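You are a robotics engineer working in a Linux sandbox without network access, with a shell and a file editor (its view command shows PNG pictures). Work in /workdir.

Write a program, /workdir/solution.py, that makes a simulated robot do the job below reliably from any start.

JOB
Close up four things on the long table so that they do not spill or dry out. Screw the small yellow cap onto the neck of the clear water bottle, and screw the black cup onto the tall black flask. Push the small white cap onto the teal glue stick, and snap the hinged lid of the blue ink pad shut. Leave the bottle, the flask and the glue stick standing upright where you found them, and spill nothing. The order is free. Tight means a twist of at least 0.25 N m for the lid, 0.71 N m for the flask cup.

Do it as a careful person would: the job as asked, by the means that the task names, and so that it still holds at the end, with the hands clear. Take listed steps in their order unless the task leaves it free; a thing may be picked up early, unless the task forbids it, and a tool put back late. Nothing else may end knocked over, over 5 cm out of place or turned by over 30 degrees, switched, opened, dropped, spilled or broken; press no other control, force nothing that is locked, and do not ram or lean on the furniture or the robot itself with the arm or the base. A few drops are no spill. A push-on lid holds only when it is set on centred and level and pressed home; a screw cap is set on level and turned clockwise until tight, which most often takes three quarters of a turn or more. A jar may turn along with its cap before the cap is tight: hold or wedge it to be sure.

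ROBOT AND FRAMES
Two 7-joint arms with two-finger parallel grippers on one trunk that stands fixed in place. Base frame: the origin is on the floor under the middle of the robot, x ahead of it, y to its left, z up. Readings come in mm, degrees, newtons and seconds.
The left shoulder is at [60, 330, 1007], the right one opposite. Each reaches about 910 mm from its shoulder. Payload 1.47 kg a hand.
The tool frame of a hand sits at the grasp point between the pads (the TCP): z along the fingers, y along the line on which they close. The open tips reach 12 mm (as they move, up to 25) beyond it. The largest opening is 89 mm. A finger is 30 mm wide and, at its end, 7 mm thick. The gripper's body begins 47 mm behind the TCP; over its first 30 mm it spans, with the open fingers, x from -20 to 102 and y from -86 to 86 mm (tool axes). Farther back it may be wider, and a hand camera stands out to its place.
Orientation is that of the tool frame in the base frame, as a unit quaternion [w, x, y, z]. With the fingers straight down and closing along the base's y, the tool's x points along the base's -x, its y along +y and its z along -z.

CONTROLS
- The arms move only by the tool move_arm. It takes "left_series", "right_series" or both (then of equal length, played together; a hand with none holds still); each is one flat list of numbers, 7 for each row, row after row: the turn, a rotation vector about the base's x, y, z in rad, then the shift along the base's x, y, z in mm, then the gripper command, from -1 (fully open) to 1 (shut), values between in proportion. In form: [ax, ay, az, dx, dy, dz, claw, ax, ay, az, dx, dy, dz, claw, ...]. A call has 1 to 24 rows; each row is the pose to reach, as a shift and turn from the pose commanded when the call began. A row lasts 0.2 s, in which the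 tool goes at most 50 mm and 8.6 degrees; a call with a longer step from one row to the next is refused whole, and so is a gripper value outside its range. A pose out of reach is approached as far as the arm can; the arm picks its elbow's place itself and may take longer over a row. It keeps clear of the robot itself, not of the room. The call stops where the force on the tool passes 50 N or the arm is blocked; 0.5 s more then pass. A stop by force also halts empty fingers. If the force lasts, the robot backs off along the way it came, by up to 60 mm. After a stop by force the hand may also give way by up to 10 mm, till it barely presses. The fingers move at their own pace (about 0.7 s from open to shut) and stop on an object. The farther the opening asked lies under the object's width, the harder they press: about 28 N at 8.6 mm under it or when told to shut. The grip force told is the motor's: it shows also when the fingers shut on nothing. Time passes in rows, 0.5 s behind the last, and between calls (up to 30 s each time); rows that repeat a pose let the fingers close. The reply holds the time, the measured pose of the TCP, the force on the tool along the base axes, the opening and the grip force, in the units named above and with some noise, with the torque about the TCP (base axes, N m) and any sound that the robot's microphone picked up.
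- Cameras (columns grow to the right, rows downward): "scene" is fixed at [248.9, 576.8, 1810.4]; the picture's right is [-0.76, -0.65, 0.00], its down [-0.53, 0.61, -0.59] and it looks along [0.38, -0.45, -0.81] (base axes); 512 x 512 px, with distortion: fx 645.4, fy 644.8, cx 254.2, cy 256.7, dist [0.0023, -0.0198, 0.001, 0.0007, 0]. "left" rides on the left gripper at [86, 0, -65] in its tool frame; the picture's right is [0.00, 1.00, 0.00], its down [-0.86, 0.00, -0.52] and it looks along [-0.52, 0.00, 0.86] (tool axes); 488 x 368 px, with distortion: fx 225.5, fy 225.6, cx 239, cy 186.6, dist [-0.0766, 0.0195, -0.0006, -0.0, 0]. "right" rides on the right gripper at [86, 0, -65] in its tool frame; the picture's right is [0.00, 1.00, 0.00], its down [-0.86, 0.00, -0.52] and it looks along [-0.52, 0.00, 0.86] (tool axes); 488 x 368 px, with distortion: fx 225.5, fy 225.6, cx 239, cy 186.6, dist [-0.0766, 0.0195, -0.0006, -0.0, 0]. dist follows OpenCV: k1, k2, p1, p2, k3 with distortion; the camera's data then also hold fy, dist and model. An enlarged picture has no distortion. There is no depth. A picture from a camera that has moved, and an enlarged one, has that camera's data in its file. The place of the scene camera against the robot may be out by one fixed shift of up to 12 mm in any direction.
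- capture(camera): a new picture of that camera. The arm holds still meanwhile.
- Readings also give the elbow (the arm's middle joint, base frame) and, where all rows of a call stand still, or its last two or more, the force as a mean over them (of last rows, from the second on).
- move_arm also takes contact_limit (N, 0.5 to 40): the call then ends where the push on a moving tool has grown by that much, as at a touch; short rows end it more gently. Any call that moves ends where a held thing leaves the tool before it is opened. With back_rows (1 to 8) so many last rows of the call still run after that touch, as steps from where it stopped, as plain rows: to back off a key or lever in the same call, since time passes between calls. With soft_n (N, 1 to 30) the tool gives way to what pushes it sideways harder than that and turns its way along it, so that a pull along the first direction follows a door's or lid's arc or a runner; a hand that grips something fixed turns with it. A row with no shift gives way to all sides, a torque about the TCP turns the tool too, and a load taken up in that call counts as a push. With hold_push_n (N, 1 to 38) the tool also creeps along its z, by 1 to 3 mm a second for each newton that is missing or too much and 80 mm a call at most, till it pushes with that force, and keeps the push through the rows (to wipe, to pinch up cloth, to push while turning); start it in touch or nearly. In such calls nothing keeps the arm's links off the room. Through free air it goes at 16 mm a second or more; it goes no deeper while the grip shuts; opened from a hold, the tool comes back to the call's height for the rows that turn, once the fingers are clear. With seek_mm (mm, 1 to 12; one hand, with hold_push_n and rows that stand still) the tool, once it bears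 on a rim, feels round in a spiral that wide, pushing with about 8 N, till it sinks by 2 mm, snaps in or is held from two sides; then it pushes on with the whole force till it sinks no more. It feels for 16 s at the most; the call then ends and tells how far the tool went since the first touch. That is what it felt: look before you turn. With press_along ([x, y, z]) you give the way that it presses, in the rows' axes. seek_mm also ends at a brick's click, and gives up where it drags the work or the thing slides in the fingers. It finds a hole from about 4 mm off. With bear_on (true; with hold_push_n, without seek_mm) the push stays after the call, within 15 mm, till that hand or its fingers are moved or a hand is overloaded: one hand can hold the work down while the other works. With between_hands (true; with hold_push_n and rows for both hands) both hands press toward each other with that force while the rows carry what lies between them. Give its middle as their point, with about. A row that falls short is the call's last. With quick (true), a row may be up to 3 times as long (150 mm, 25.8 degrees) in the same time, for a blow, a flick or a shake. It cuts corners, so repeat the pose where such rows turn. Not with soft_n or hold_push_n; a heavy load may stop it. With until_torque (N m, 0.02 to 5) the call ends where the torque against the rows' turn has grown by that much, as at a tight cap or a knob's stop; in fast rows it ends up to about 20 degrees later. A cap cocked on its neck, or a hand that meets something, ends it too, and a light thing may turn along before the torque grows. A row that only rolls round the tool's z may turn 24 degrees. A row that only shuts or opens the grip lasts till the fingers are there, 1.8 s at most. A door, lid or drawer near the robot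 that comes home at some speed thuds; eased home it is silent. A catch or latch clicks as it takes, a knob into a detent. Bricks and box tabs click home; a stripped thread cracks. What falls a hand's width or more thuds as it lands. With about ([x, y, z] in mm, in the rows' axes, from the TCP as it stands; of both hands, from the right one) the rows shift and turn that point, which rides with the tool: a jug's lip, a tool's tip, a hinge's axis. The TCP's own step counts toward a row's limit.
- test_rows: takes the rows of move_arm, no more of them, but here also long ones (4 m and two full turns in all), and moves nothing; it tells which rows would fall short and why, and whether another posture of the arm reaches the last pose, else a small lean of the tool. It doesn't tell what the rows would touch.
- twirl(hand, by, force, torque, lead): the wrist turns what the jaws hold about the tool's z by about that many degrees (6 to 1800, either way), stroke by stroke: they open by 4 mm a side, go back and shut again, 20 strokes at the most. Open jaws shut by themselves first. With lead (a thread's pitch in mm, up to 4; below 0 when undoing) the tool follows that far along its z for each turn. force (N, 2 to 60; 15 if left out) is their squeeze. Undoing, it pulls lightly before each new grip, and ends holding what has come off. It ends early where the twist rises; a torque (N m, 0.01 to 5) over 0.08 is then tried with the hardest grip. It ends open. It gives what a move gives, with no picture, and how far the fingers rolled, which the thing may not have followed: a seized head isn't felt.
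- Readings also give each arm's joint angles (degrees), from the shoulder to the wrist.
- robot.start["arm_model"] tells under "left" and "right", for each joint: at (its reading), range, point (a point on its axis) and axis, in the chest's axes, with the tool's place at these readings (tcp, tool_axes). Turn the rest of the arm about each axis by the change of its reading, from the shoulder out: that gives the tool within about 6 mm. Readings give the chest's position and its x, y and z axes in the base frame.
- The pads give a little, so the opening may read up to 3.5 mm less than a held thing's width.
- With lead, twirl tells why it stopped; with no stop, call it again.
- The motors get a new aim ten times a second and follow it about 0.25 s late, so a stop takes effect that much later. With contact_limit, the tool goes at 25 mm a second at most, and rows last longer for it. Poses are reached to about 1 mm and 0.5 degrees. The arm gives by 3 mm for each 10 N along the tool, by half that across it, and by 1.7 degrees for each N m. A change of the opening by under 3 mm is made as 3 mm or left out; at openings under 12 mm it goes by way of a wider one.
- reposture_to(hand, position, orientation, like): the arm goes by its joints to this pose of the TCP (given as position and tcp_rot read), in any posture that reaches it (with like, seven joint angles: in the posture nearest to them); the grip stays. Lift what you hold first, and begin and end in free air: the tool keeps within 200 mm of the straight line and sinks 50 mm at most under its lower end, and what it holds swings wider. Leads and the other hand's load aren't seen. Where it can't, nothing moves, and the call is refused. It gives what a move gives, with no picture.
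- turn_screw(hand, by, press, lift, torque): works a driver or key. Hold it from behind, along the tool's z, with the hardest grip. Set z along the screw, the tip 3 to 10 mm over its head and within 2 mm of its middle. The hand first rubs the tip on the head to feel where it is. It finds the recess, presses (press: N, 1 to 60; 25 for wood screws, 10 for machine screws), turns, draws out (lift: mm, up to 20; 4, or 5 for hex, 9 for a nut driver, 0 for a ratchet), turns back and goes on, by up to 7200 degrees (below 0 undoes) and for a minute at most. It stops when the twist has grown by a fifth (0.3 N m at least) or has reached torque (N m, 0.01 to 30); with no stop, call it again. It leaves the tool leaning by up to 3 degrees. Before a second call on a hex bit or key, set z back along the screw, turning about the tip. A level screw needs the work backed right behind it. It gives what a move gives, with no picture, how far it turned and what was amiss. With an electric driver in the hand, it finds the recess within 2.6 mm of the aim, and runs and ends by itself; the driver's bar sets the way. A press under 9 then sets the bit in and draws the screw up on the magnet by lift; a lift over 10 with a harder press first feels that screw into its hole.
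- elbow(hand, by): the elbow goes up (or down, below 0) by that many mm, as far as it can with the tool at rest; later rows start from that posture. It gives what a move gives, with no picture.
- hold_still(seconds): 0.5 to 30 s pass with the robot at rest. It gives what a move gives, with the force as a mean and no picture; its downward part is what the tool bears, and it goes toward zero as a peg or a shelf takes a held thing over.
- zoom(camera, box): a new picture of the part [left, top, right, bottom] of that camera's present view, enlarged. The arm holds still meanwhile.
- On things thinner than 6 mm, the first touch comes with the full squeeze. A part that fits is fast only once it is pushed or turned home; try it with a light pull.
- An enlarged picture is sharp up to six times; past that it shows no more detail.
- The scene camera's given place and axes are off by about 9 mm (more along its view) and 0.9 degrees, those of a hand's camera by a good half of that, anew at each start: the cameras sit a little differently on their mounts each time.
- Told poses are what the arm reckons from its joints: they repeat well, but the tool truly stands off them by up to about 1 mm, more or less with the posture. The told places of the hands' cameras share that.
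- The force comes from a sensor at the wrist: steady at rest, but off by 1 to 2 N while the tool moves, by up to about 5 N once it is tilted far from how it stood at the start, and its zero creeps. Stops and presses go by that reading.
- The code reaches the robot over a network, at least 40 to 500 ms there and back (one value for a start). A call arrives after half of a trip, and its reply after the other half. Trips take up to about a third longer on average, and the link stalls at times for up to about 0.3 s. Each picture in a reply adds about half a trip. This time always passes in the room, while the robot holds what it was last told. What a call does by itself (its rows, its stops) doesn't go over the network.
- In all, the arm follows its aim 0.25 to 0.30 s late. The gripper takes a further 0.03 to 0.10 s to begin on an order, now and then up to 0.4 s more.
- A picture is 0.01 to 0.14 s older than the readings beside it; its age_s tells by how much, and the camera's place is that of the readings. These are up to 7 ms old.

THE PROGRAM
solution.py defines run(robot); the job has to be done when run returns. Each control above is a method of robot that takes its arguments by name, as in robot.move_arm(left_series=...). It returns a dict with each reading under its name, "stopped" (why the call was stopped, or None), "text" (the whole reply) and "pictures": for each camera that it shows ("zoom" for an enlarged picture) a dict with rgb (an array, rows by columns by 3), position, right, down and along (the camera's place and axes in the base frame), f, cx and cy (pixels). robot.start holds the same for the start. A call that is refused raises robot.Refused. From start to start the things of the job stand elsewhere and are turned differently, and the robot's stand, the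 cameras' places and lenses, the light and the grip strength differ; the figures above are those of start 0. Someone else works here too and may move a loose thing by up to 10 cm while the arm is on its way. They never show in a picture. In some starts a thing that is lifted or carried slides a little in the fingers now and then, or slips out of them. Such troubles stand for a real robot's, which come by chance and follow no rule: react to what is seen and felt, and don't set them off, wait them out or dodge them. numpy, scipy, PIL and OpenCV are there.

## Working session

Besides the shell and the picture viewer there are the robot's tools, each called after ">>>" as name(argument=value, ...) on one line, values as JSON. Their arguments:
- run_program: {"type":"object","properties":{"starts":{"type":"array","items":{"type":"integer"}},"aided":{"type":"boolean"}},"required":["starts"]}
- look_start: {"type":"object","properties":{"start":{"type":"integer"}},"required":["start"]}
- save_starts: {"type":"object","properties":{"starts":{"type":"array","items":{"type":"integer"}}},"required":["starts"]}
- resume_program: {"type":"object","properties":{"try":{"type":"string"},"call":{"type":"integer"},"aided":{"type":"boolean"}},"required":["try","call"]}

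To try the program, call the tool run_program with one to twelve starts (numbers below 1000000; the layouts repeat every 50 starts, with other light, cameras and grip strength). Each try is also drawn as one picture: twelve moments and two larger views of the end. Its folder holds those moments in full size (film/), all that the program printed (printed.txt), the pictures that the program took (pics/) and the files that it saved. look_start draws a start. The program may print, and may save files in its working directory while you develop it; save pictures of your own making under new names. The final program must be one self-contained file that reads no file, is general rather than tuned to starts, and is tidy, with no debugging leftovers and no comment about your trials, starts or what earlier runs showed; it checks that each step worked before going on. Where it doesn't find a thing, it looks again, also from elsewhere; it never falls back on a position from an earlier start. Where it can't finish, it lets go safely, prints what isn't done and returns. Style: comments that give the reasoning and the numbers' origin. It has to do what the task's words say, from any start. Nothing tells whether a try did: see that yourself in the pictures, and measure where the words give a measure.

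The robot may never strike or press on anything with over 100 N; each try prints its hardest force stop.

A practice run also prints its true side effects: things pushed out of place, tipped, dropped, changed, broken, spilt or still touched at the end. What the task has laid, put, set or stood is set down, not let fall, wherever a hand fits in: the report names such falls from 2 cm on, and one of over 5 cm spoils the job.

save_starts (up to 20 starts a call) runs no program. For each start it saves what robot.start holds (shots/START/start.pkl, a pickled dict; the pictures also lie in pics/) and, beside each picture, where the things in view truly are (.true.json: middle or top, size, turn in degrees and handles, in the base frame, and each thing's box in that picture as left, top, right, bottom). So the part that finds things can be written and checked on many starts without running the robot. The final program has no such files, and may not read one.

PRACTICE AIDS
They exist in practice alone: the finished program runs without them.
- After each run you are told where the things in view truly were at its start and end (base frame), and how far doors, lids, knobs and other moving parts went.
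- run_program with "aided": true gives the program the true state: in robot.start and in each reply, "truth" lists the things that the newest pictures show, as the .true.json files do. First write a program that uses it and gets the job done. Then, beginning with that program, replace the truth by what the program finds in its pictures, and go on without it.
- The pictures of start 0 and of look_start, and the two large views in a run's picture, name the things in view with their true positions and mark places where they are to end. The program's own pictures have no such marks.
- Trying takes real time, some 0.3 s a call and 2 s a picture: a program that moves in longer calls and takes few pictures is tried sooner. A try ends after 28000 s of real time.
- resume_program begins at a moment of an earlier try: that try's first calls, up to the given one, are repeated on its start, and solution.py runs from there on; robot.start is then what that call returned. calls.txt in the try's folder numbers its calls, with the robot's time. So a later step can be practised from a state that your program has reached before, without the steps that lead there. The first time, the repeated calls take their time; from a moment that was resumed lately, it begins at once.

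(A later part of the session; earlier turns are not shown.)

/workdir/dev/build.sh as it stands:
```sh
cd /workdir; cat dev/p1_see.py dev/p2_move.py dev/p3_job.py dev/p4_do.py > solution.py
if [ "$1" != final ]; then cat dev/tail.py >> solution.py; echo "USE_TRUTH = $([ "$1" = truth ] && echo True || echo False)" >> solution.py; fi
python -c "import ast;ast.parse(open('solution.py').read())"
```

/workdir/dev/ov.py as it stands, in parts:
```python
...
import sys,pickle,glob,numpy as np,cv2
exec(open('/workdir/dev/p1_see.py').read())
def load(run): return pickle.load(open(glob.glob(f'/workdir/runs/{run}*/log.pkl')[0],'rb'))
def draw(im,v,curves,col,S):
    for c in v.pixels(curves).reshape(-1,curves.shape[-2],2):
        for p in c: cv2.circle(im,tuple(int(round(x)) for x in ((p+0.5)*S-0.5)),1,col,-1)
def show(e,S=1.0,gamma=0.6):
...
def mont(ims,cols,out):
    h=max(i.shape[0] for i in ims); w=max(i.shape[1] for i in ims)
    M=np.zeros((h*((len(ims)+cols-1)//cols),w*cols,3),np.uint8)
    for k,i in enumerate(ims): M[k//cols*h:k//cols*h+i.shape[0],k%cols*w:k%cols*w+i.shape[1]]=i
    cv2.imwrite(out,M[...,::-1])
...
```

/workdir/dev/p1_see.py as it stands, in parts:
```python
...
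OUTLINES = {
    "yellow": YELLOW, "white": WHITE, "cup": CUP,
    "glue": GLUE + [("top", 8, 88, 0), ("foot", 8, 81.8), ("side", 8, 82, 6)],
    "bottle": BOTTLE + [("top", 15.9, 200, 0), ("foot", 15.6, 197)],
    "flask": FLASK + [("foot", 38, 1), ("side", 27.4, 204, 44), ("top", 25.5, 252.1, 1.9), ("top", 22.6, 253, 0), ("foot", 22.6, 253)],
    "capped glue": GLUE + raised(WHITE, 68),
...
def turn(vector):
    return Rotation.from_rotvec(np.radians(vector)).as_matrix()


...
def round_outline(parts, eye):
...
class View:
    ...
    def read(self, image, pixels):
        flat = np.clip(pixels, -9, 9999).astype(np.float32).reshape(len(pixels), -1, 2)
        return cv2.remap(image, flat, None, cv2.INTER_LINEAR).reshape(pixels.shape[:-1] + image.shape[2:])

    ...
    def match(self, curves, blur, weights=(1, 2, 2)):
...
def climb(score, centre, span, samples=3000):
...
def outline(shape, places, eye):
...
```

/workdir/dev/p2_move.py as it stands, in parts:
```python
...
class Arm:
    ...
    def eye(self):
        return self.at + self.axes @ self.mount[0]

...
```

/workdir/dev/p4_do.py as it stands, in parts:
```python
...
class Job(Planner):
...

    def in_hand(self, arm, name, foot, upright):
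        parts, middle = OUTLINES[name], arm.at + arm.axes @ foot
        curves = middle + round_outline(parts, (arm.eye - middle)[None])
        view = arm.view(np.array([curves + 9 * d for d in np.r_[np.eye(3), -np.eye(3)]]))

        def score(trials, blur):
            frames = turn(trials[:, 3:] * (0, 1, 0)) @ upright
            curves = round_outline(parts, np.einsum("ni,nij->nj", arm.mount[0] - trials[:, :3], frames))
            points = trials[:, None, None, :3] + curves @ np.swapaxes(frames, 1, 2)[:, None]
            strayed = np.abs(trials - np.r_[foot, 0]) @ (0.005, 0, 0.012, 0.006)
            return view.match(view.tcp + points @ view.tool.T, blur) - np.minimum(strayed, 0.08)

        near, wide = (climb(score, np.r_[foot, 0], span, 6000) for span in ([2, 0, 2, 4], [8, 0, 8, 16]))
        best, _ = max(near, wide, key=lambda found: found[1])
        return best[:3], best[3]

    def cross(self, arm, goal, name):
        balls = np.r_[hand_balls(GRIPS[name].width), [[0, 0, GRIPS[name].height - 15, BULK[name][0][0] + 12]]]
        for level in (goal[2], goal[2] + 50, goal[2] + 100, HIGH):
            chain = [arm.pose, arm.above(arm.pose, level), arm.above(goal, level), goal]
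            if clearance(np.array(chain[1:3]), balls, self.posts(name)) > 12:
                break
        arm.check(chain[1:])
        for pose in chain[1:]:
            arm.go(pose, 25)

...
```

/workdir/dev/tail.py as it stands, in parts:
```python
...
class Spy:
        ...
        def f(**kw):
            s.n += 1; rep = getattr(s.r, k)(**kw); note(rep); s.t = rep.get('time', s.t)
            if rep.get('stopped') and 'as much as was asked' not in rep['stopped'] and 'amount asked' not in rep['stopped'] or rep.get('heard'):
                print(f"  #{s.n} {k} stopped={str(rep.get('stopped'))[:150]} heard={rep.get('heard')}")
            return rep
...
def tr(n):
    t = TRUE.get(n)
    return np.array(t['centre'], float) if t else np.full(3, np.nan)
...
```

View /tmp/h.png

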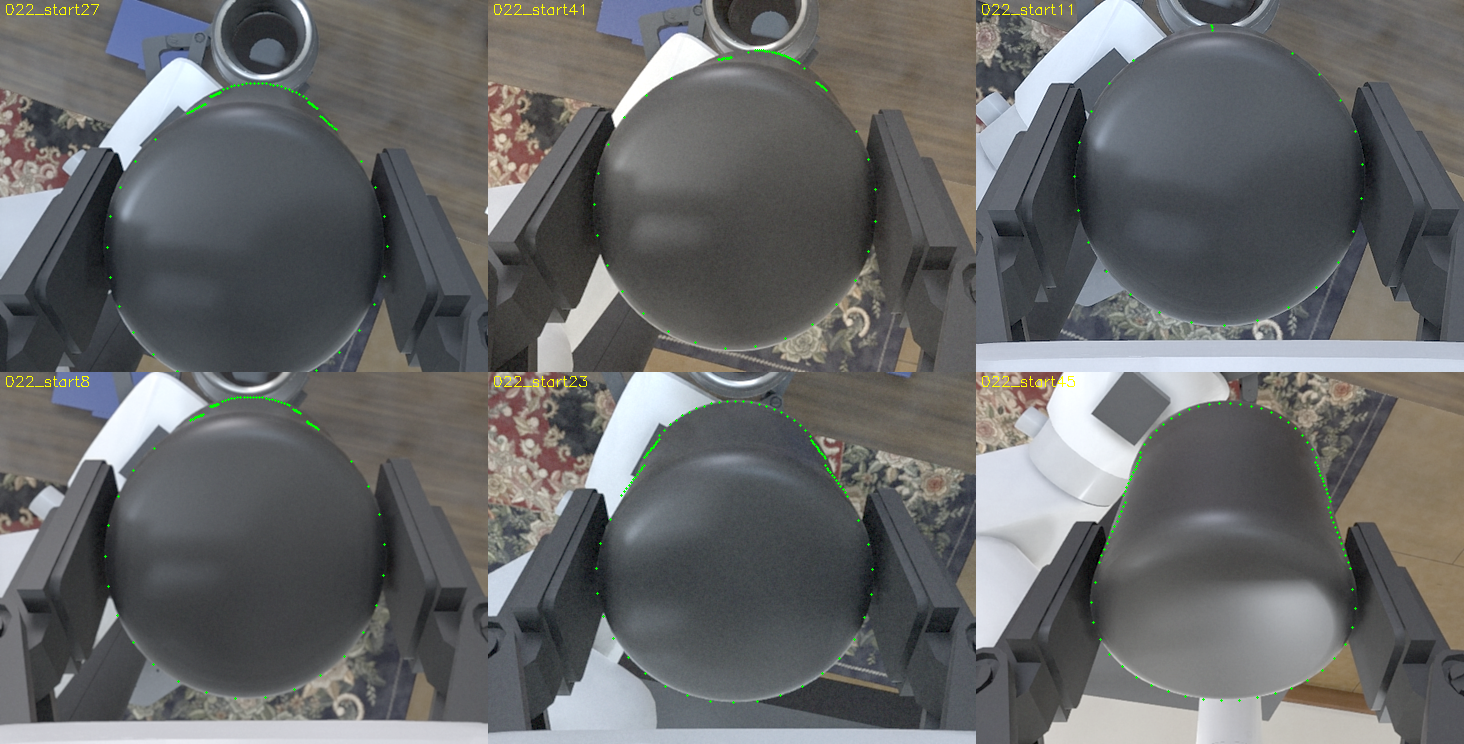

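```bash
cd /workdir; cat > /tmp/h2.py <<'E'
import sys; sys.path.insert(0,'/workdir/dev')
from ov import *
ims=[]
for run in ('022_start27','022_start41'):
    for e in load(run):
        t=e['tag']
        if t and t[0]=='held' and t[1]=='cup':
            im=show(e,1.5); v=View(e['pic'],e['mount']); _,name,foot,up=t
            def pts(tr):
                fr=turn(tr[:,3:]*(0,1,0))@up
                c=round_outline(OUTLINES[name],np.einsum("ni,nij->nj",e['mount'][0]-tr[:,:3],fr))
                return v.tcp+(tr[:,None,None,:3]+c@np.swapaxes(fr,1,2)[:,None])@v.tool.T
            sc=lambda tr,b:v.match(pts(tr),b)
            p0=np.r_[foot,0]
            for span,col in (([2,0,2,0],(0,255,0)),([8,0,8,16],(255,0,0))):
                b,q=climb(sc,p0,span,6000); print(run,span,(b-p0).round(1),round(q,2),[round(float(v.match(pts(b[None])[:,i:i+1],0.9)[0]),2) for i in range(8)])
                draw(im,v,pts(b[None]),col,1.5)
            print(sc(p0[None],0.9))
            ims.append(im); break
mont(ims,2,'/tmp/h.png')
E
python /tmp/h2.py
```

```text
022_start27 [2, 0, 2, 0] [ 2.3  0.  -0.1  0. ] 0.21 [0.37, 0.13, -0.08, -0.13, 0.45, 0.24, 0.27, 0.14]
022_start27 [8, 0, 8, 16] [-5.3  0.  -0.5 -4.3] 0.33 [0.0, 0.0, 0.0, 0.0, 0.0, 0.0, 0.24, 0.42]
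[0.12118235]
022_start41 [2, 0, 2, 0] [ 0.9  0.  -0.3  0. ] 0.45 [0.32, 0.45, 0.0, 0.0, 0.0, 0.0, 0.46, 0.44]
022_start41 [8, 0, 8, 16] [-1.6  0.  -1.8 -2.9] 0.51 [0.0, 0.0, 0.0, 0.0, 0.0, 0.0, 0.55, 0.46]
[0.34741727]
```

View /tmp/h.png

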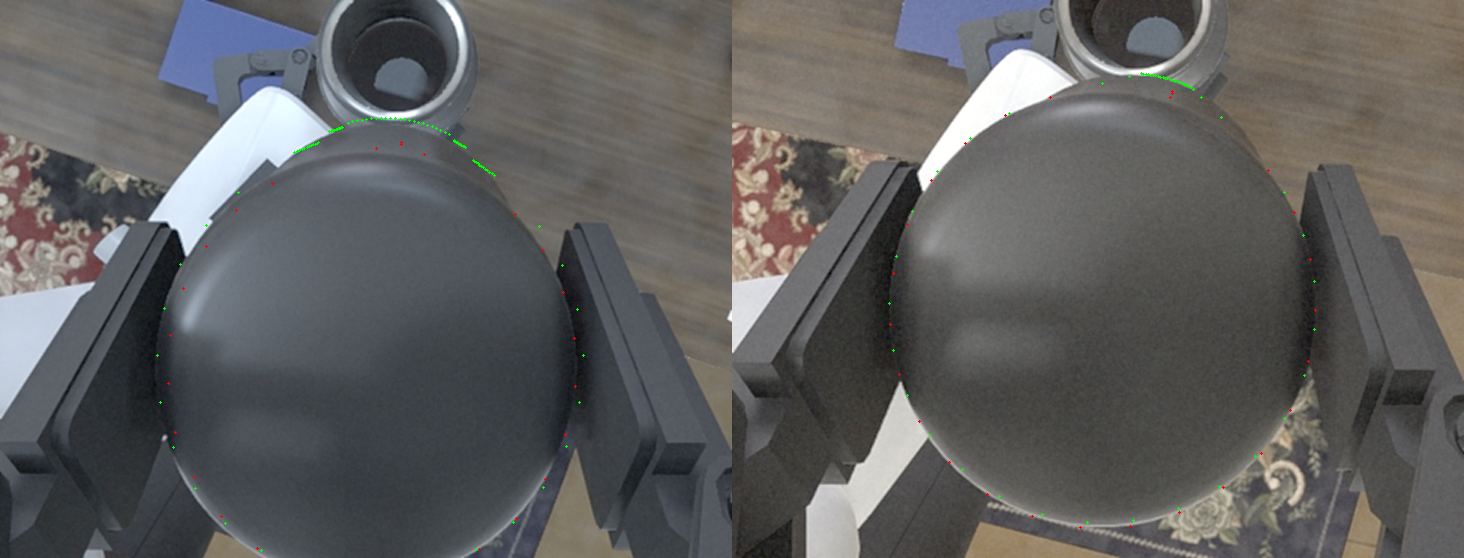

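```bash
cd /workdir; cat > dev/t_held.py <<'E'
import sys; sys.path.insert(0,'/workdir/dev')
from ov import *
import os
MID={'yellow':6.5,'white':14.5,'cup':33}
out={}
for run in sorted(glob.glob('/workdir/runs/02[0-9]_*')):
    if not os.path.exists(run+'/log.pkl'): continue
    L=pickle.load(open(run+'/log.pkl','rb'))
    for i,e in enumerate(L):
        t=e['tag']
        if t and t[0]=='held':
            v=View(e['pic'],e['mount']); _,name,foot,up=t
            p=L[i-1]; _,vn,shape,p0=p['tag']; pv=View(p['pic'],p['mount'])
            w=(0.2,0,3) if 'bottle top' in shape else (1,2,2)
            b,q=climb(lambda tr,bl:pv.match(outline(shape,tr,pv.eye),bl,w),p0,[14,14,0])
            ev=b[:2]-np.array(p['true'][vn]['centre'][:2])
            C=round_outline(OUTLINES[name],((e['mount'][0]-foot)@up)[None])@up.T
            def sc(tr,bl,k=1):
                pts=tr[:,None,None,:3]+C@turn(-tr[:,3:]*(0,1,0))[:,None]
                s=np.abs(tr-np.r_[foot,0])@(0.005,0.005,0.012,0.006)
                return v.match(v.tcp+pts@v.tool.T,bl)-np.minimum(s,0.08)
            res=[np.r_[foot,0]]
            for y in (0,1.5):
                res.append(max((climb(sc,np.r_[foot,0],sp,6000) for sp in ([2,y,2,4],[8,y,8,16])),key=lambda f:f[1])[0])
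            tc=np.array(e['true'][name]['centre'])
            s=f"{run[-11:]} {name:6s} tilt{np.degrees(np.arccos(-up[2,2])):3.0f}"
            for r in res:
                # the true cap is upright, so its foot lies under its middle
                eh=(v.tcp+v.tool@r[:3])[:2]-tc[:2]; m=eh-ev
                s+=f" | {np.linalg.norm(m):.1f} p{r[3]:.1f}"
                out.setdefault(name,[]).append(np.linalg.norm(m))
            print(s,(res[-1]-res[0]).round(1))
for k,v in out.items(): v=np.array(v).reshape(-1,3); print(k,np.sqrt((v**2).mean(0)).round(2),v.max(0).round(1))
E
python dev/t_held.py
```

```text
020_start12 white  tilt  1 | 0.9 p0.0 | 0.9 p0.2 | 0.7 p0.1 [ 0.3  0.3 -0.   0.1]
020_start12 white  tilt  1 | 0.6 p0.0 | 0.6 p0.2 | 0.7 p0.0 [0.3 0.3 0.  0. ]
020_start12 yellow tilt  0 | 1.2 p0.0 | 1.9 p-3.0 | 0.7 p-0.8 [-0.5  0.4  0.  -0.8]Traceback (most recent call last):
  File "/workdir/dev/t_held.py", line 13, in <module>
    p=L[i-1]; _,vn,shape,p0=p['tag']; pv=View(p['pic'],p['mount'])
              ^^^^^^^^^^^^^
TypeError: cannot unpack non-iterable NoneType object
```

```bash
cd /workdir; sed -i "s/p=L\[i-1\]; /p=[x for x in L[:i] if x['tag'] and x['tag'][0]=='locate'][-1]; /" dev/t_held.py; python dev/t_held.py
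```

```text
020_start12 white  tilt  1 | 0.9 p0.0 | 0.9 p0.2 | 0.7 p0.1 [ 0.3  0.3 -0.   0.1]
020_start12 white  tilt  1 | 0.6 p0.0 | 0.6 p0.2 | 0.7 p0.0 [0.3 0.3 0.  0. ]
020_start12 yellow tilt  0 | 1.2 p0.0 | 1.9 p-3.0 | 0.7 p-0.8 [-0.5  0.4  0.  -0.8]
020_start12 yellow tilt  0 | 1.1 p0.0 | 0.6 p-0.7 | 0.4 p-1.8 [-1.   0.3  0.4 -1.8]
020_start12 cup    tilt  0 | 0.4 p0.0 | 0.5 p0.0 | 0.5 p0.0 [ 0.4 -0.  -1.   0. ]
020_start12 cup    tilt  0 | 0.7 p0.0 | 0.4 p0.1 | 0.4 p0.0 [ 0.3 -0.1 -1.   0. ]
020_start24 white  tilt  0 | 0.3 p0.0 | 0.3 p0.4 | 0.3 p0.4 [ 0.1 -0.   0.4  0.4]
020_start24 white  tilt  0 | 0.5 p0.0 | 0.5 p0.3 | 0.5 p0.3 [ 0.  -0.   0.4  0.3]
020_start24 yellow tilt  0 | 0.1 p0.0 | 0.3 p-0.4 | 0.3 p-0.4 [-0.3 -0.1  0.  -0.4]
020_start24 yellow tilt  0 | 0.8 p0.0 | 0.8 p-0.9 | 0.7 p-0.6 [-0.4 -0.1  0.  -0.6]
020_start24 cup    tilt  0 | 1.0 p0.0 | 0.9 p0.4 | 0.9 p0.4 [0.3 0.  0.3 0.4]
020_start24 cup    tilt  0 | 0.1 p0.0 | 0.1 p-0.0 | 0.0 p-0.0 [ 0.   0.1  0.5 -0. ]
/020_start4 white  tilt  0 | 0.3 p0.0 | 0.3 p0.3 | 0.2 p0.4 [-0.2 -0.   0.2  0.4]
/020_start4 white  tilt  0 | 0.2 p0.0 | 0.2 p0.2 | 0.2 p0.2 [-0.2 -0.   0.2  0.2]
/020_start4 yellow tilt  0 | 0.4 p0.0 | 0.3 p-0.8 | 0.3 p-0.7 [-0.3 -0.   0.  -0.7]
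/020_start4 yellow tilt  0 | 0.4 p0.0 | 0.4 p-0.9 | 0.4 p-0.9 [-0.4  0.   0.  -0.9]
/020_start4 cup    tilt  0 | 0.4 p0.0 | 0.3 p-0.0 | 0.2 p0.0 [-0.4  0.1 -0.5  0. ]
/020_start4 cup    tilt  0 | 0.9 p0.0 | 0.8 p0.5 | 0.6 p0.0 [-0.4  0.2 -0.6  0. ]
022_start11 white  tilt  0 | 0.3 p0.0 | 0.5 p0.2 | 0.4 p0.2 [-0.   0.2  0.2  0.2]
022_start11 yellow tilt  0 | 0.5 p0.0 | 0.6 p-0.0 | 0.5 p-0.8 [-0.5  0.3  0.1 -0.8]
022_start11 cup    tilt 32 | 0.3 p0.0 | 0.5 p-0.9 | 0.6 p-0.5 [-0.   0.3 -0.1 -0.5]
022_start23 yellow tilt  0 | 1.3 p0.0 | 1.0 p-0.5 | 1.1 p-0.3 [-0.5  0.   0.3 -0.3]
022_start23 cup    tilt 18 | 0.7 p0.0 | 0.7 p0.8 | 0.4 p-0.0 [ 0.2  0.3  0.  -0. ]
022_start23 white  tilt 32 | 0.4 p0.0 | 0.3 p-0.0 | 0.4 p-0.0 [-0.3 -0.   0.5 -0. ]
022_start27 white  tilt  0 | 0.4 p0.0 | 0.6 p0.1 | 0.5 p0.1 [-0.2  0.2  0.1  0.1]
022_start27 yellow tilt  0 | 1.1 p0.0 | 0.6 p-0.9 | 0.7 p-0.4 [-0.3  0.1  0.8 -0.4]
022_start27 cup    tilt 32 | 1.0 p0.0 | 1.0 p-2.6 | 0.9 p-0.3 [ 0.4 -0.8 -0.1 -0.3]
022_start27 cup    tilt 32 | 0.7 p0.0 | 0.3 p0.4 | 1.2 p-0.4 [ 0.3 -0.8 -0.1 -0.4]
022_start37 white  tilt 20 | 0.3 p0.0 | 0.4 p0.1 | 0.3 p0.0 [-0.3  0.1  0.7  0. ]
022_start37 yellow tilt  0 | 1.0 p0.0 | 0.8 p-0.3 | 0.7 p-1.1 [-0.8  0.2  0.5 -1.1]
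022_start37 cup    tilt 18 | 1.3 p0.0 | 1.6 p-0.1 | 1.6 p-0.1 [ 0.4  0.  -0.  -0.1]
022_start41 yellow tilt  0 | 0.4 p0.0 | 0.3 p-0.0 | 0.6 p-0.9 [-0.8  0.2  1.1 -0.9]
022_start41 cup    tilt 32 | 0.5 p0.0 | 0.6 p0.0 | 0.5 p-0.2 [ 0.6  0.  -1.  -0.2]
022_start41 cup    tilt 32 | 0.4 p0.0 | 0.3 p-0.2 | 0.4 p-0.2 [ 0.6 -0.  -0.4 -0.2]
022_start41 white  tilt 45 | 0.2 p0.0 | 0.2 p0.2 | 0.2 p0.2 [ 0.7  0.  -0.7  0.2]
022_start43 yellow tilt  0 | 0.1 p0.0 | 0.8 p-1.4 | 0.6 p-0.8 [-0.6  0.1  1.2 -0.8]
022_start43 cup    tilt  0 | 0.2 p0.0 | 0.2 p-0.0 | 0.2 p0.0 [ 0.  -0.1  0.5  0. ]
022_start43 white  tilt 20 | 0.5 p0.0 | 0.5 p0.0 | 0.3 p0.0 [ 0.3  0.2 -0.5  0. ]
022_start45 yellow tilt  0 | 1.4 p0.0 | 1.2 p-2.6 | 0.9 p-0.9 [-0.4  0.3 -0.3 -0.9]
022_start45 cup    tilt  0 | 0.7 p0.0 | 0.5 p-0.1 | 0.4 p-0.2 [ 1.1 -0.1 -0.3 -0.2]
022_start45 white  tilt  0 | 1.2 p0.0 | 2.1 p-0.7 | 0.9 p0.3 [ 0.2  0.4 -0.2  0.3]
/022_start8 white  tilt 20 | 0.6 p0.0 | 0.1 p0.4 | 0.5 p0.3 [ 0.4  0.3 -0.2  0.3]
/022_start8 yellow tilt  0 | 0.2 p0.0 | 0.3 p-0.0 | 0.8 p-1.0 [-0.6  0.3 -0.2 -1. ]
/022_start8 cup    tilt 32 | 0.7 p0.0 | 0.3 p-0.2 | 0.4 p-0.1 [ 0.4 -0.1  0.1 -0.1]
white [0.55 0.73 0.48] [1.2 2.1 0.9]
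yellow [0.84 0.84 0.66] [1.4 1.9 1.1]
cup [0.7  0.67 0.68] [1.3 1.6 1.6]
```

```bash
cd /workdir; python - <<'E'
p='dev/p4_do.py'; s=open(p).read()
a=s.index("    def in_hand("); b=s.index("    def cross(")
s=s[:a]+'''    def in_hand(self, arm, name, foot, upright):
        curves = round_outline(OUTLINES[name], ((arm.mount[0] - foot) @ upright)[None]) @ upright.T
        expected = arm.at + (foot + curves) @ arm.axes.T
        view = arm.view(np.array([expected + 9 * d for d in np.r_[np.eye(3), -np.eye(3)]]))

        def score(trials, blur):
            points = trials[:, None, None, :3] + curves @ turn(trials[:, 3:] * (0, -1, 0))[:, None]
            strayed = np.abs(trials - np.r_[foot, 0]) @ (0.005, 0.005, 0.012, 0.006)
            return view.match(view.tcp + points @ view.tool.T, blur) - np.minimum(strayed, 0.08)

        near, wide = (climb(score, np.r_[foot, 0], span, 6000) for span in ([2, 1.5, 2, 4], [8, 1.5, 8, 16]))
        best, _ = max(near, wide, key=lambda found: found[1])
        return best[:3], best[3]

'''+s[b:]
open(p,'w').write(s)
E
bash dev/build.sh log; cat > dev/sum.sh <<'E'
for d in /workdir/runs/$1_*; do echo "== $(basename $d) $(grep -c . $d/calls.txt) calls, feels $(grep -c ' feel ' $d/printed.txt)"; grep -E "Trouble|Traceback|Error|tight with|Not done|stopped=[^N]" $d/printed.txt | grep -v "as much as was asked\|the torque" | cut -c1-220; done
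E
```

```text
(no output)
```

>>> run_program(starts=[50,51,52,53,55,56,57,59])

```text
start 50: the program ran to its end; ended at 762 s after 402 calls; force stops 0; side effects: none; picture: runs/023_start50/film.png
truly, at the start (base frame, mm): water bottle middle [825.0, 236.0, 826.0], turned -110.0 degrees; vacuum flask middle [757.0, -381.0, 846.0], turned 134.0 degrees; glue stick middle [772.0, -104.0, 764.0], turned 121.0 degrees; ink pad lid middle [717.0, -10.0, 764.0], turned to 100.0 degrees (shut 0.0, open 174.0)
truly, at the end (base frame, mm): water bottle middle [824.0, 234.0, 826.0], turned -109.0 degrees; vacuum flask middle [757.0, -382.0, 846.0], turned 125.0 degrees; glue stick middle [773.0, -104.0, 764.0], turned 121.0 degrees; ink pad lid middle [669.0, -10.0, 734.0], turned to -0.0 degrees (shut 0.0, open 174.0); flask cup middle [757.0, -382.0, 952.0], turned -11.0 degrees
truly, parts that move: ink pad lid turns from 0 (shut) to 174 (open) degrees: 100 at the start, -0 to 100 on the way, -0 at the end; purple lid three-dot clip turns from 90 (shut) to 0 (open) degrees: 12 at the start, 12 to 12 on the way, 12 at the end; kitchen scale tare button slides from 0 (shut) to 2 (open) mm: -0 at the start, -0 to -0 on the way, -0 at the end; dial turns from 0 (shut) to 355 (open) degrees: 0 at the start, 0 to 0 on the way, 0 at the end

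start 51: the program ran to its end; ended at 564 s after 275 calls; force stops 0; side effects: none; picture: runs/023_start51/film.png
truly, at the start (base frame, mm): water bottle middle [675.0, 373.0, 826.0], turned 57.0 degrees; vacuum flask middle [682.0, -214.0, 846.0], turned 54.0 degrees; glue stick middle [643.0, 133.0, 764.0], turned 165.0 degrees; ink pad lid middle [567.0, -60.0, 764.0], turned to 100.0 degrees (shut 0.0, open 174.0); kitchen scale tare button middle [464.0, 760.0, 739.0], slid to -0.0 (shut 0.0, open 2.0)
truly, at the end (base frame, mm): water bottle middle [675.0, 372.0, 826.0], turned 57.0 degrees; vacuum flask middle [681.0, -213.0, 846.0], turned 50.0 degrees; glue stick middle [643.0, 133.0, 764.0], turned 165.0 degrees; ink pad lid middle [521.0, -61.0, 734.0], turned to -0.0 degrees (shut 0.0, open 174.0); lid middle [675.0, 372.0, 930.0], turned -89.0 degrees; flask cup middle [681.0, -213.0, 952.0], turned -67.0 degrees
truly, parts that move: ink pad lid turns from 0 (shut) to 174 (open) degrees: 100 at the start, -0 to 100 on the way, -0 at the end; kitchen scale tare button slides from 0 (shut) to 2 (open) mm: -0 at the start, -0 to -0 on the way, -0 at the end; purple lid three-dot clip turns from 90 (shut) to 0 (open) degrees: 12 at the start, 12 to 12 on the way, 12 at the end; dial turns from 0 (shut) to 355 (open) degrees: 0 at the start, 0 to 0 on the way, 0 at the end

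start 52: the program ran to its end; ended at 451 s after 233 calls; force stops 0; side effects: none; picture: runs/023_start52/film.png
truly, at the start (base frame, mm): water bottle middle [712.0, 183.0, 826.0], turned -6.0 degrees; vacuum flask middle [613.0, -239.0, 846.0], turned -8.0 degrees; glue stick middle [579.0, 192.0, 764.0], turned 163.0 degrees; ink pad lid middle [617.0, -60.0, 764.0], turned to 100.0 degrees (shut 0.0, open 174.0)
truly, at the end (base frame, mm): water bottle middle [713.0, 183.0, 826.0], turned -5.0 degrees; vacuum flask middle [613.0, -238.0, 846.0], turned -7.0 degrees; glue stick middle [580.0, 193.0, 764.0], turned 163.0 degrees; ink pad lid middle [571.0, -59.0, 734.0], turned to -0.0 degrees (shut 0.0, open 174.0); flask cup middle [613.0, -238.0, 952.0], turned -22.0 degrees
truly, parts that move: ink pad lid turns from 0 (shut) to 174 (open) degrees: 100 at the start, -0 to 100 on the way, -0 at the end; kitchen scale tare button slides from 0 (shut) to 2 (open) mm: -0 at the start, -0 to -0 on the way, -0 at the end; dial turns from 0 (shut) to 355 (open) degrees: 0 at the start, 0 to 0 on the way, 0 at the end

start 53: the program ran to its end; ended at 510 s after 277 calls; force stops 0; side effects: none; picture: runs/023_start53/film.png
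truly, at the start (base frame, mm): water bottle middle [752.0, 379.0, 826.0], turned 17.0 degrees; vacuum flask middle [701.0, -431.0, 846.0], turned 4.0 degrees; glue stick middle [806.0, -148.0, 764.0], turned -160.0 degrees; ink pad lid middle [717.0, -110.0, 764.0], turned to 100.0 degrees (shut 0.0, open 174.0); kitchen scale tare button middle [614.0, 710.0, 739.0], slid to -0.0 (shut 0.0, open 2.0)
truly, at the end (base frame, mm): water bottle middle [752.0, 378.0, 826.0], turned 17.0 degrees; vacuum flask middle [701.0, -433.0, 846.0], turned 4.0 degrees; glue stick middle [808.0, -148.0, 764.0], turned -160.0 degrees; ink pad lid middle [671.0, -109.0, 734.0], turned to -0.0 degrees (shut 0.0, open 174.0); flask cup middle [701.0, -433.0, 952.0], turned -60.0 degrees; lid middle [752.0, 378.0, 930.0], turned -99.0 degrees
truly, parts that move: ink pad lid turns from 0 (shut) to 174 (open) degrees: 100 at the start, -0 to 100 on the way, -0 at the end; kitchen scale tare button slides from 0 (shut) to 2 (open) mm: -0 at the start, -0 to -0 on the way, -0 at the end; dial turns from 0 (shut) to 355 (open) degrees: 0 at the start, 0 to 0 on the way, 0 at the end

start 55: the program ran to its end; ended at 499 s after 242 calls; force stops 0; side effects: none; picture: runs/023_start55/film.png
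truly, at the start (base frame, mm): water bottle middle [597.0, 317.0, 826.0], turned -28.0 degrees; vacuum flask middle [737.0, -174.0, 846.0], turned 71.0 degrees; glue stick middle [745.0, 341.0, 764.0], turned 85.0 degrees; ink pad lid middle [717.0, -10.0, 764.0], turned to 100.0 degrees (shut 0.0, open 174.0)
truly, at the end (base frame, mm): water bottle middle [596.0, 318.0, 826.0], turned -29.0 degrees; vacuum flask middle [737.0, -174.0, 846.0], turned 70.0 degrees; glue stick middle [747.0, 341.0, 764.0], turned 85.0 degrees; ink pad lid middle [669.0, -10.0, 734.0], turned to -0.0 degrees (shut 0.0, open 174.0); lid middle [596.0, 318.0, 930.0], turned -86.0 degrees; flask cup middle [737.0, -174.0, 952.0], turned -78.0 degrees
truly, parts that move: ink pad lid turns from 0 (shut) to 174 (open) degrees: 100 at the start, -0 to 100 on the way, -0 at the end; kitchen scale tare button slides from 0 (shut) to 2 (open) mm: -0 at the start, -0 to -0 on the way, -0 at the end; dial turns from 0 (shut) to 355 (open) degrees: 0 at the start, 0 to 0 on the way, 0 at the end

start 56: the program ran to its end; ended at 514 s after 275 calls; force stops 0; side effects: none; picture: runs/023_start56/film.png
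truly, at the start (base frame, mm): water bottle middle [800.0, 140.0, 826.0], turned -108.0 degrees; vacuum flask middle [777.0, -180.0, 846.0], turned 86.0 degrees; glue stick middle [702.0, 163.0, 764.0], turned 102.0 degrees; ink pad lid middle [667.0, -10.0, 764.0], turned to 100.0 degrees (shut 0.0, open 174.0); glue stick cap middle [580.0, 210.0, 734.0], turned -90.0 degrees
truly, at the end (base frame, mm): water bottle middle [802.0, 138.0, 826.0], turned -111.0 degrees; vacuum flask middle [778.0, -180.0, 846.0], turned 75.0 degrees; glue stick middle [703.0, 162.0, 764.0], turned 102.0 degrees; ink pad lid middle [621.0, -11.0, 734.0], turned to -0.0 degrees (shut 0.0, open 174.0)
truly, parts that move: ink pad lid turns from 0 (shut) to 174 (open) degrees: 100 at the start, -0 to 100 on the way, -0 at the end; kitchen scale tare button slides from 0 (shut) to 2 (open) mm: -0 at the start, -0 to -0 on the way, -0 at the end; purple lid three-dot clip turns from 90 (shut) to 0 (open) degrees: 12 at the start, 12 to 12 on the way, 12 at the end; dial turns from 0 (shut) to 355 (open) degrees: 0 at the start, 0 to 0 on the way, 0 at the end

start 57: the program ran to its end; ended at 599 s after 330 calls; force stops 0; side effects: none; picture: runs/023_start57/film.png
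truly, at the start (base frame, mm): water bottle middle [775.0, 102.0, 826.0], turned 43.0 degrees; vacuum flask middle [719.0, -164.0, 846.0], turned 150.0 degrees; glue stick middle [588.0, 280.0, 764.0], turned 110.0 degrees; ink pad lid middle [717.0, -10.0, 764.0], turned to 100.0 degrees (shut 0.0, open 174.0)
truly, at the end (base frame, mm): water bottle middle [776.0, 104.0, 826.0], turned 42.0 degrees; vacuum flask middle [717.0, -164.0, 846.0], turned 146.0 degrees; glue stick middle [588.0, 281.0, 764.0], turned 111.0 degrees; ink pad lid middle [671.0, -11.0, 734.0], turned to -0.0 degrees (shut 0.0, open 174.0); flask cup middle [717.0, -164.0, 952.0], turned -56.0 degrees
truly, parts that move: ink pad lid turns from 0 (shut) to 174 (open) degrees: 100 at the start, -0 to 100 on the way, -0 at the end; kitchen scale tare button slides from 0 (shut) to 2 (open) mm: -0 at the start, -0 to -0 on the way, -0 at the end; dial turns from 0 (shut) to 355 (open) degrees: 0 at the start, 0 to 0 on the way, 0 at the end

start 59: the program ran to its end; ended at 523 s after 285 calls; force stops 0; side effects: none; picture: runs/023_start59/film.png
truly, at the start (base frame, mm): water bottle middle [618.0, 455.0, 826.0], turned -87.0 degrees; vacuum flask middle [763.0, -184.0, 846.0], turned -82.0 degrees; glue stick middle [753.0, 226.0, 764.0], turned -85.0 degrees; ink pad lid middle [667.0, -110.0, 764.0], turned to 100.0 degrees (shut 0.0, open 174.0)
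truly, at the end (base frame, mm): water bottle middle [620.0, 457.0, 826.0], turned -86.0 degrees; vacuum flask middle [762.0, -184.0, 846.0], turned -85.0 degrees; glue stick middle [754.0, 226.0, 764.0], turned -85.0 degrees; ink pad lid middle [619.0, -110.0, 734.0], turned to -0.0 degrees (shut 0.0, open 174.0); lid middle [620.0, 457.0, 930.0], turned -83.0 degrees
truly, parts that move: ink pad lid turns from 0 (shut) to 174 (open) degrees: 100 at the start, -0 to 100 on the way, -0 at the end; kitchen scale tare button slides from 0 (shut) to 2 (open) mm: -0 at the start, -0 to -0 on the way, -0 at the end; dial turns from 0 (shut) to 355 (open) degrees: 0 at the start, 0 to 0 on the way, 0 at the end
```

```bash
cd /workdir; bash dev/sum.sh 023; grep -E "STEP|survey" runs/023_start50/printed.txt | cut -c1-200
```

```text
== 023_start50 402 calls, feels 0
  #110 move_arm stopped=stopped in row 4 (left hand): the held thing left the tool; the commanded pose is now the measured one heard=None
Trouble: stopped in row 4 (left hand): the held thing left the tool; the commanded pose is now the measured one
  #150 move_arm stopped=stopped in row 10 (left hand): the held thing left the tool; the commanded pose is now the measured one heard=thud
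Trouble: stopped in row 10 (left hand): the held thing left the tool; the commanded pose is now the measured one
  #228 move_arm stopped=stopped in row 11 (right hand): the held thing left the tool; the commanded pose is now the measured one heard=thud
Trouble: stopped in row 11 (right hand): the held thing left the tool; the commanded pose is now the measured one
Trouble: the black cup jams 3 mm too high
Trouble: the black cup jams 4 mm too high
Trouble: the black cup jams 3 mm too high
Not done: the water bottle is not closed; the flask is not closed.
== 023_start51 275 calls, feels 0
  #111 move_arm stopped=stopped in row 7 (left hand): the held thing left the tool; the commanded pose is now the measured one heard=thud
Trouble: stopped in row 7 (left hand): the held thing left the tool; the commanded pose is now the measured one
The yellow cap is on the water bottle, tight with 0.42 N m.
The black cup is on the flask, tight with 0.93 N m.
== 023_start52 233 calls, feels 0
The yellow cap is on the water bottle, tight with 0.39 N m.
The black cup is on the flask, tight with 0.97 N m.
== 023_start53 277 calls, feels 0
The yellow cap is on the water bottle, tight with 0.40 N m.
The black cup is on the flask, tight with 0.99 N m.
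== 023_start55 242 calls, feels 0
The yellow cap is on the water bottle, tight with 0.41 N m.
The black cup is on the flask, tight with 1.00 N m.
== 023_start56 275 calls, feels 0
The yellow cap is on the water bottle, tight with 0.41 N m.
The black cup is on the flask, tight with 0.96 N m.
== 023_start57 330 calls, feels 1
The yellow cap is on the water bottle, tight with 0.39 N m.
The black cup is on the flask, tight with 0.94 N m.
== 023_start59 285 calls, feels 0
The yellow cap is on the water bottle, tight with 0.39 N m.
The black cup is on the flask, tight with 0.94 N m.
#8 t20 survey pad 0.61[676, -12] bottle 0.24[826, 238] flask 0.26[756, -384] glue 0.59[774, -106] yellow 0.78[652, 470] cup 0.44[628, -348] white 0.54[632, 210]
STEP pad close_pad cost 9 l[-29.1, 18.0, 0.0] n12
#39 t75 survey pad 0.69[670, -8] bottle 0.26[826, 238] flask 0.23[756, -382] glue 0.66[774, -104] yellow 0.42[652, 472] cup 0.39[630, -346] white 0.56[632, 212]
STEP glue close_glue cost 32 r[43.4, 32.0, 0.0] r[17.4, 32.0, 0.0] n0
#74 t132 survey pad 0.69[670, -8] bottle 0.23[826, 238] flask 0.23[756, -382] glue 0.59[774, -102] yellow 0.41[650, 472] cup 0.40[630, -346]
STEP bottle shift cost 134 l[-6.9, 20.0, 0.0] n8
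#92 t164 survey pad 0.65[670, -8] bottle 0.32[642, 162] flask 0.21[756, -382] glue 0.59[774, -102] yellow 0.41[650, 472] cup 0.40[630, -346]
STEP bottle close_screw cost 124 r[55.2, 75.0, 180.0] l[13.3, 0.0, 0.0] l[-96.4, 0.0, 0.0] l[-16.4, 0.0, 0.0] n0
#128 t233 survey pad 0.67[670, -8] bottle 0.33[642, 162] flask 0.21[756, -382] glue 0.59[774, -102] yellow 0.42[630, 466] cup 0.42[630, -346] pad 0.72[670, -8] bottle 0.38[640, 162] flask 0.36[756, -3
STEP bottle close_screw cost 124 r[55.3, 75.0, 180.0] l[13.6, 0.0, 0.0] l[-96.3, 0.0, 0.0] l[-16.3, 0.0, 0.0] n0
#168 t308 survey pad 0.66[670, -8] bottle 0.34[640, 162] flask 0.22[756, -382] glue 0.59[774, -102] yellow 0.51[924, 158] cup 0.40[630, -346] pad 0.72[670, -10] bottle 0.38[640, 162] flask 0.37[758, -
STEP bottle shift cost 16 l[-7.0, 32.0, 0.0] n8
#186 t357 survey pad 0.69[670, -8] bottle 0.23[824, 236] flask 0.22[756, -382] glue 0.59[774, -102] yellow 0.40[924, 158] cup 0.41[630, -346]
STEP flask shift cost 83 r[-4.4, 20.0, 0.0] n10
#208 t402 survey pad 0.51[670, -8] bottle 0.23[824, 236] flask 0.36[624, -180] glue 0.58[774, -102] yellow 0.40[924, 156] cup 0.23[630, -344]
STEP flask close_screw cost 73 l[-27.4, 75.0, 180.0] r[-1.8, 0.0, 0.0] r[15.0, 0.0, 0.0] r[15.0, 0.0, 0.0] n0
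#239 t456 survey pad 0.51[670, -8] bottle 0.23[824, 236] flask 0.35[622, -180] glue 0.58[774, -102] yellow 0.42[924, 156] cup 0.23[630, -346]
STEP flask close_screw cost 77 l[-27.3, 75.0, 180.0] r[-21.9, 0.0, 0.0] r[15.1, 0.0, 0.0] r[15.1, 0.0, 0.0] n0
#311 t596 survey pad 0.50[670, -8] bottle 0.23[824, 236] flask 0.38[624, -180] glue 0.58[774, -102] yellow 0.39[922, 156]
STEP flask close_screw cost 73 l[-27.4, 75.0, 180.0] - r[14.7, 0.0, 0.0] n0
#346 t657 survey pad 0.50[670, -6] bottle 0.24[824, 236] flask 0.40[622, -182] glue 0.59[774, -102] yellow 0.42[922, 156]
STEP flask close_screw cost 133 l[-27.4, 75.0, 180.0] - r[14.7, 0.0, 0.0] n0
#383 t720 survey pad 0.49[670, -6] bottle 0.23[824, 236] flask 0.37[622, -180] glue 0.57[774, -102] yellow 0.39[924, 156]
STEP flask shift cost 10 r[-4.3, 20.0, 0.0] n8
#402 t761 survey pad 0.68[670, -8] bottle 0.23[824, 236] flask 0.19[758, -382] glue 0.59[774, -102] yellow 0.40[924, 156]
```

View /workdir/runs/023_start50/film.png

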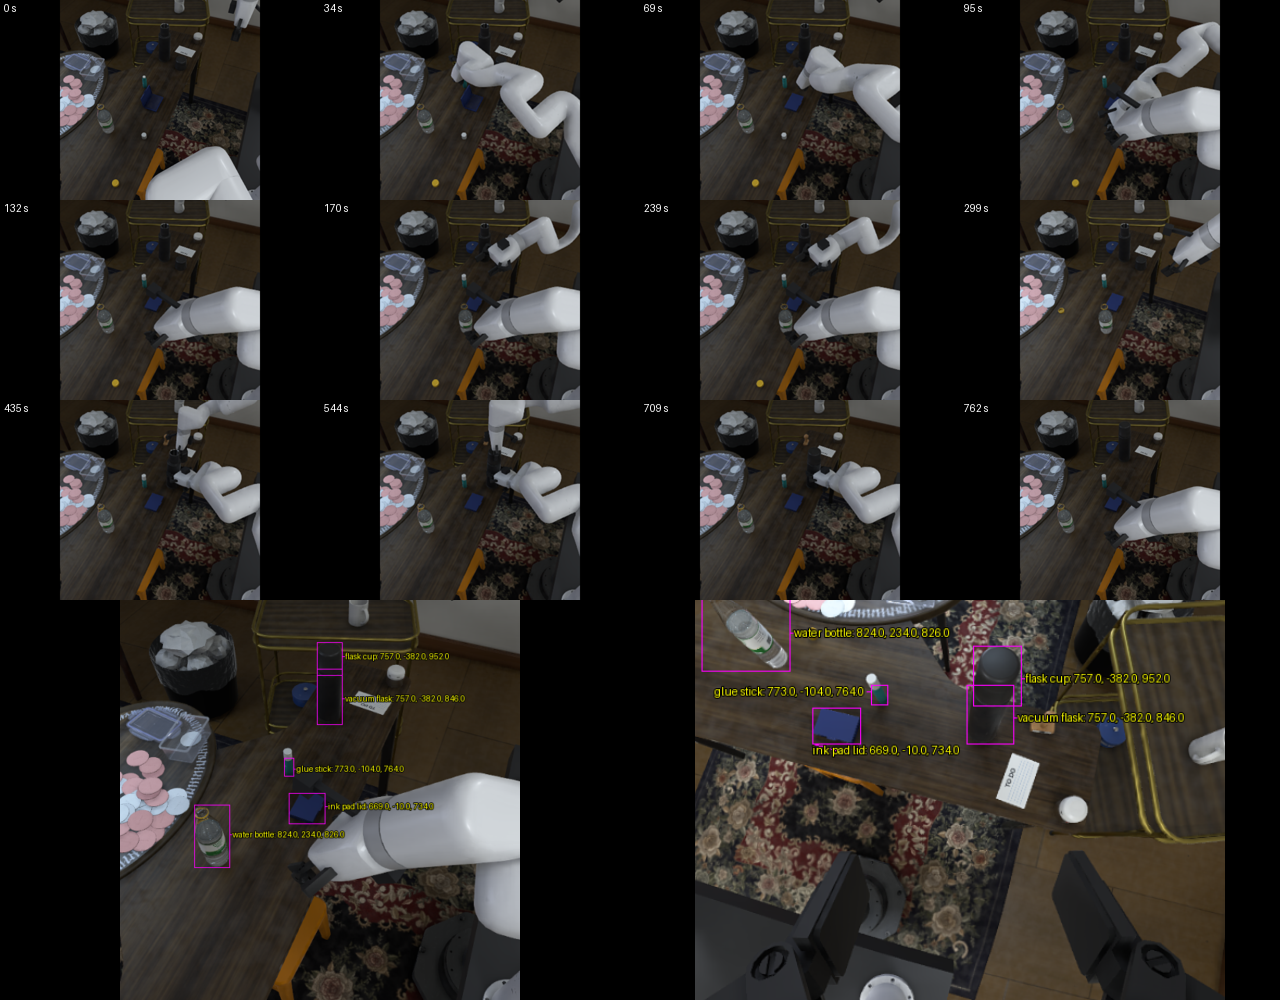

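```bash
cd /workdir; sed -n '/#92 t164/,/#168 t308/p;/#208 t402/,/#383/p' runs/023_start50/printed.txt | cut -c1-150 | grep -v survey; sed -n '104,113p;143,153p;222,230p' runs/023_start50/calls.txt | cut -c1-260
```

```text
STEP bottle close_screw cost 124 r[55.2, 75.0, 180.0] l[13.3, 0.0, 0.0] l[-96.4, 0.0, 0.0] l[-16.4, 0.0, 0.0] n0
  #97 r locate bottle side q0.45 moved[-0.7, 2.4, 0.0] err[nan, nan] sag[-0.4, 0.4, -0.4]
  #100 grip bottle gap 61.6 f27.9 F[1.5, -1.6, 0.4]
  #105 l locate yellow q0.84 moved[-1.8, 0.5, 0.0] err[nan, nan] sag[0.3, 1.5, -1.1]
  #108 grip yellow gap 31.1 f27.4 F[-0.3, 0.1, 2.4]
  #110 move_arm stopped=stopped in row 4 (left hand): the held thing left the tool; the commanded pose is now the measured one heard=None
Trouble: stopped in row 4 (left hand): the held thing left the tool; the commanded pose is now the measured one
STEP bottle close_screw cost 124 r[55.3, 75.0, 180.0] l[13.6, 0.0, 0.0] l[-96.3, 0.0, 0.0] l[-16.3, 0.0, 0.0] n0
  #133 r locate bottle side q0.48 moved[0.2, 1.1, 0.0] err[nan, nan] sag[-0.6, 0.2, -0.2]
  #136 grip bottle gap 61.6 f28.1 F[1.3, -0.1, -1.6]
  #141 l locate yellow q0.84 moved[-2.1, -2.9, 0.0] err[nan, nan] sag[0.3, 1.4, -1.4]
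  #145 grip yellow gap 31.1 f27.3 F[0.0, -0.3, 0.0]
  #150 move_arm stopped=stopped in row 10 (left hand): the held thing left the tool; the commanded pose is now the measured one heard=thud
Trouble: stopped in row 10 (left hand): the held thing left the tool; the commanded pose is now the measured one
STEP flask close_screw cost 73 l[-27.4, 75.0, 180.0] r[-1.8, 0.0, 0.0] r[15.0, 0.0, 0.0] r[15.0, 0.0, 0.0] n0
  #213 l locate flask side q0.66 moved[1.2, 0.5, 0.0] err[nan, nan] sag[-0.0, 1.3, -1.3]
  #216 grip flask gap 73.6 f28.1 F[-2.3, -0.2, 0.8]
  #221 r locate cup q0.40 moved[1.8, -0.8, 0.0] err[nan, nan] sag[-0.1, -0.0, -0.2]
  #224 grip cup gap 73.6 f28.1 F[0.0, 0.5, 0.2]
  #228 move_arm stopped=stopped in row 11 (right hand): the held thing left the tool; the commanded pose is now the measured one heard=thud
Trouble: stopped in row 11 (right hand): the held thing left the tool; the commanded pose is now the measured one
STEP flask close_screw cost 77 l[-27.3, 75.0, 180.0] r[-21.9, 0.0, 0.0] r[15.1, 0.0, 0.0] r[15.1, 0.0, 0.0] n0
  #244 l locate flask side q0.68 moved[0.2, -0.1, 0.0] err[nan, nan] sag[-0.1, 1.3, -1.4]
  #247 grip flask gap 73.6 f27.4 F[-2.2, -0.4, 0.5]
  #252 r locate cup q0.37 moved[-1.0, -0.4, 0.0] err[nan, nan] sag[-0.3, -0.0, -0.3]
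  #256 grip cup gap 73.6 f27.7 F[-0.1, 0.2, 0.1]
  #263 r locate flask top q0.55 moved[1.3, -3.6, 0.0] err[nan, nan] sag[-0.3, -0.0, -0.4]
  #264 in_hand cup q0.37 foot[0.2, 0.0, 55.2] d[0.0, 0.4, 6.4, -1.3] None
  #268 touch True at[620.5, -181.9, 987.1] F[-0.4, 1.2, 0.4]
  #278 grip cup gap 73.6 f27.6 F[1.6, 1.2, 0.4]
  #279 stroke 120->120 push5 z979.7 T0.07 F[2.0, 1.7, 5.0] j7 -42
  #280 stroke 120->120 push5 z978.4 T0.08 F[1.3, 0.6, 4.1] j7 75
  #281 stroke 85->85 push5 z977.3 T0.07 F[0.3, 0.3, 6.2] j7 157
  #282 stroke 10->9 push5 z977.2 T0.19 F[0.6, 0.5, 4.3] j7 166
  #292 grip cup gap 73.6 f27.6 F[1.2, 1.9, 2.6]
  #293 stroke 120->5 push5 z977.6 T-0.49 F[0.6, 1.9, 1.6] j7 -152
  #294 stroke 5->3 push5 z977.5 T0.56 F[-1.0, -0.3, 5.9] j7 -149
  #295 stroke 5->5 push5 z977.6 T0.59 F[-1.1, 0.3, 4.4] j7 -145
  #296 stroke 4->4 push5 z977.6 T0.48 F[0.0, 0.3, 5.7] j7 -140
  #297 stroke 5->4 push10 z977.5 T0.83 F[0.2, 0.0, 9.4] j7 -136
  #298 stroke 2->2 push10 z977.5 T0.98 F[0.4, -0.3, 9.4] j7 -135
Trouble: the black cup jams 3 mm too high
STEP flask close_screw cost 73 l[-27.4, 75.0, 180.0] - r[14.7, 0.0, 0.0] n0
  #316 l locate flask side q0.70 moved[-1.4, 2.9, 0.0] err[nan, nan] sag[-0.1, 1.0, -1.4]
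  #319 grip flask gap 72.4 f28.1 F[-0.8, 1.1, 0.7]
  #324 r locate capped flask top q0.45 moved[-0.1, -1.8, 0.0] err[nan, nan] sag[0.1, -0.2, -0.5]
  #331 grip cup gap 72.7 f27.8 F[0.2, 0.2, 0.8]
  #332 stroke 120->1 push5 z978.1 T-0.31 F[1.6, 1.1, 0.6] j7 -156
  #333 stroke 7->5 push5 z978.0 T0.93 F[-0.2, -1.2, 5.0] j7 -152
Trouble: the black cup jams 4 mm too high
STEP flask close_screw cost 133 l[-27.4, 75.0, 180.0] - r[14.7, 0.0, 0.0] n0
  #351 l locate flask side q0.70 moved[-2.1, 3.1, 0.0] err[nan, nan] sag[0.2, 1.5, -1.5]
  #354 grip flask gap 72.4 f27.7 F[-1.1, -0.5, 0.5]
  #359 r locate capped flask top q0.45 moved[-0.9, -1.3, 0.0] err[nan, nan] sag[-0.0, 0.2, -0.4]
  #368 grip cup gap 73.3 f28.1 F[0.7, 0.1, 0.5]
  #369 stroke 120->1 push5 z977.7 T-0.44 F[0.9, 0.7, 0.6] j7 -157
  #370 stroke 6->3 push5 z977.7 T1.02 F[-1.4, -0.7, 4.8] j7 -154
Trouble: the black cup jams 3 mm too high
104 187.7 s move_arm
105 187.8 s zoom
106 189.6 s move_arm
107 192.4 s move_arm
108 194.1 s move_arm
109 195.9 s move_arm
110 197.9 s move_arm
111 199.7 s move_arm
112 201.6 s move_arm
113 203.8 s move_arm
143 262.2 s move_arm
144 263.4 s move_arm
145 265.1 s move_arm
146 266.9 s move_arm
147 268.6 s move_arm
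148 268.8 s test_rows
149 271.4 s move_arm
150 273.9 s move_arm
151 275.6 s move_arm
152 277.4 s move_arm
153 278.7 s move_arm
222 427.1 s move_arm
223 429.9 s move_arm
224 431.6 s move_arm
225 433.4 s move_arm
226 435.1 s move_arm
227 435.3 s test_rows
228 438.3 s move_arm
229 440.2 s move_arm
230 441.4 s move_arm
```

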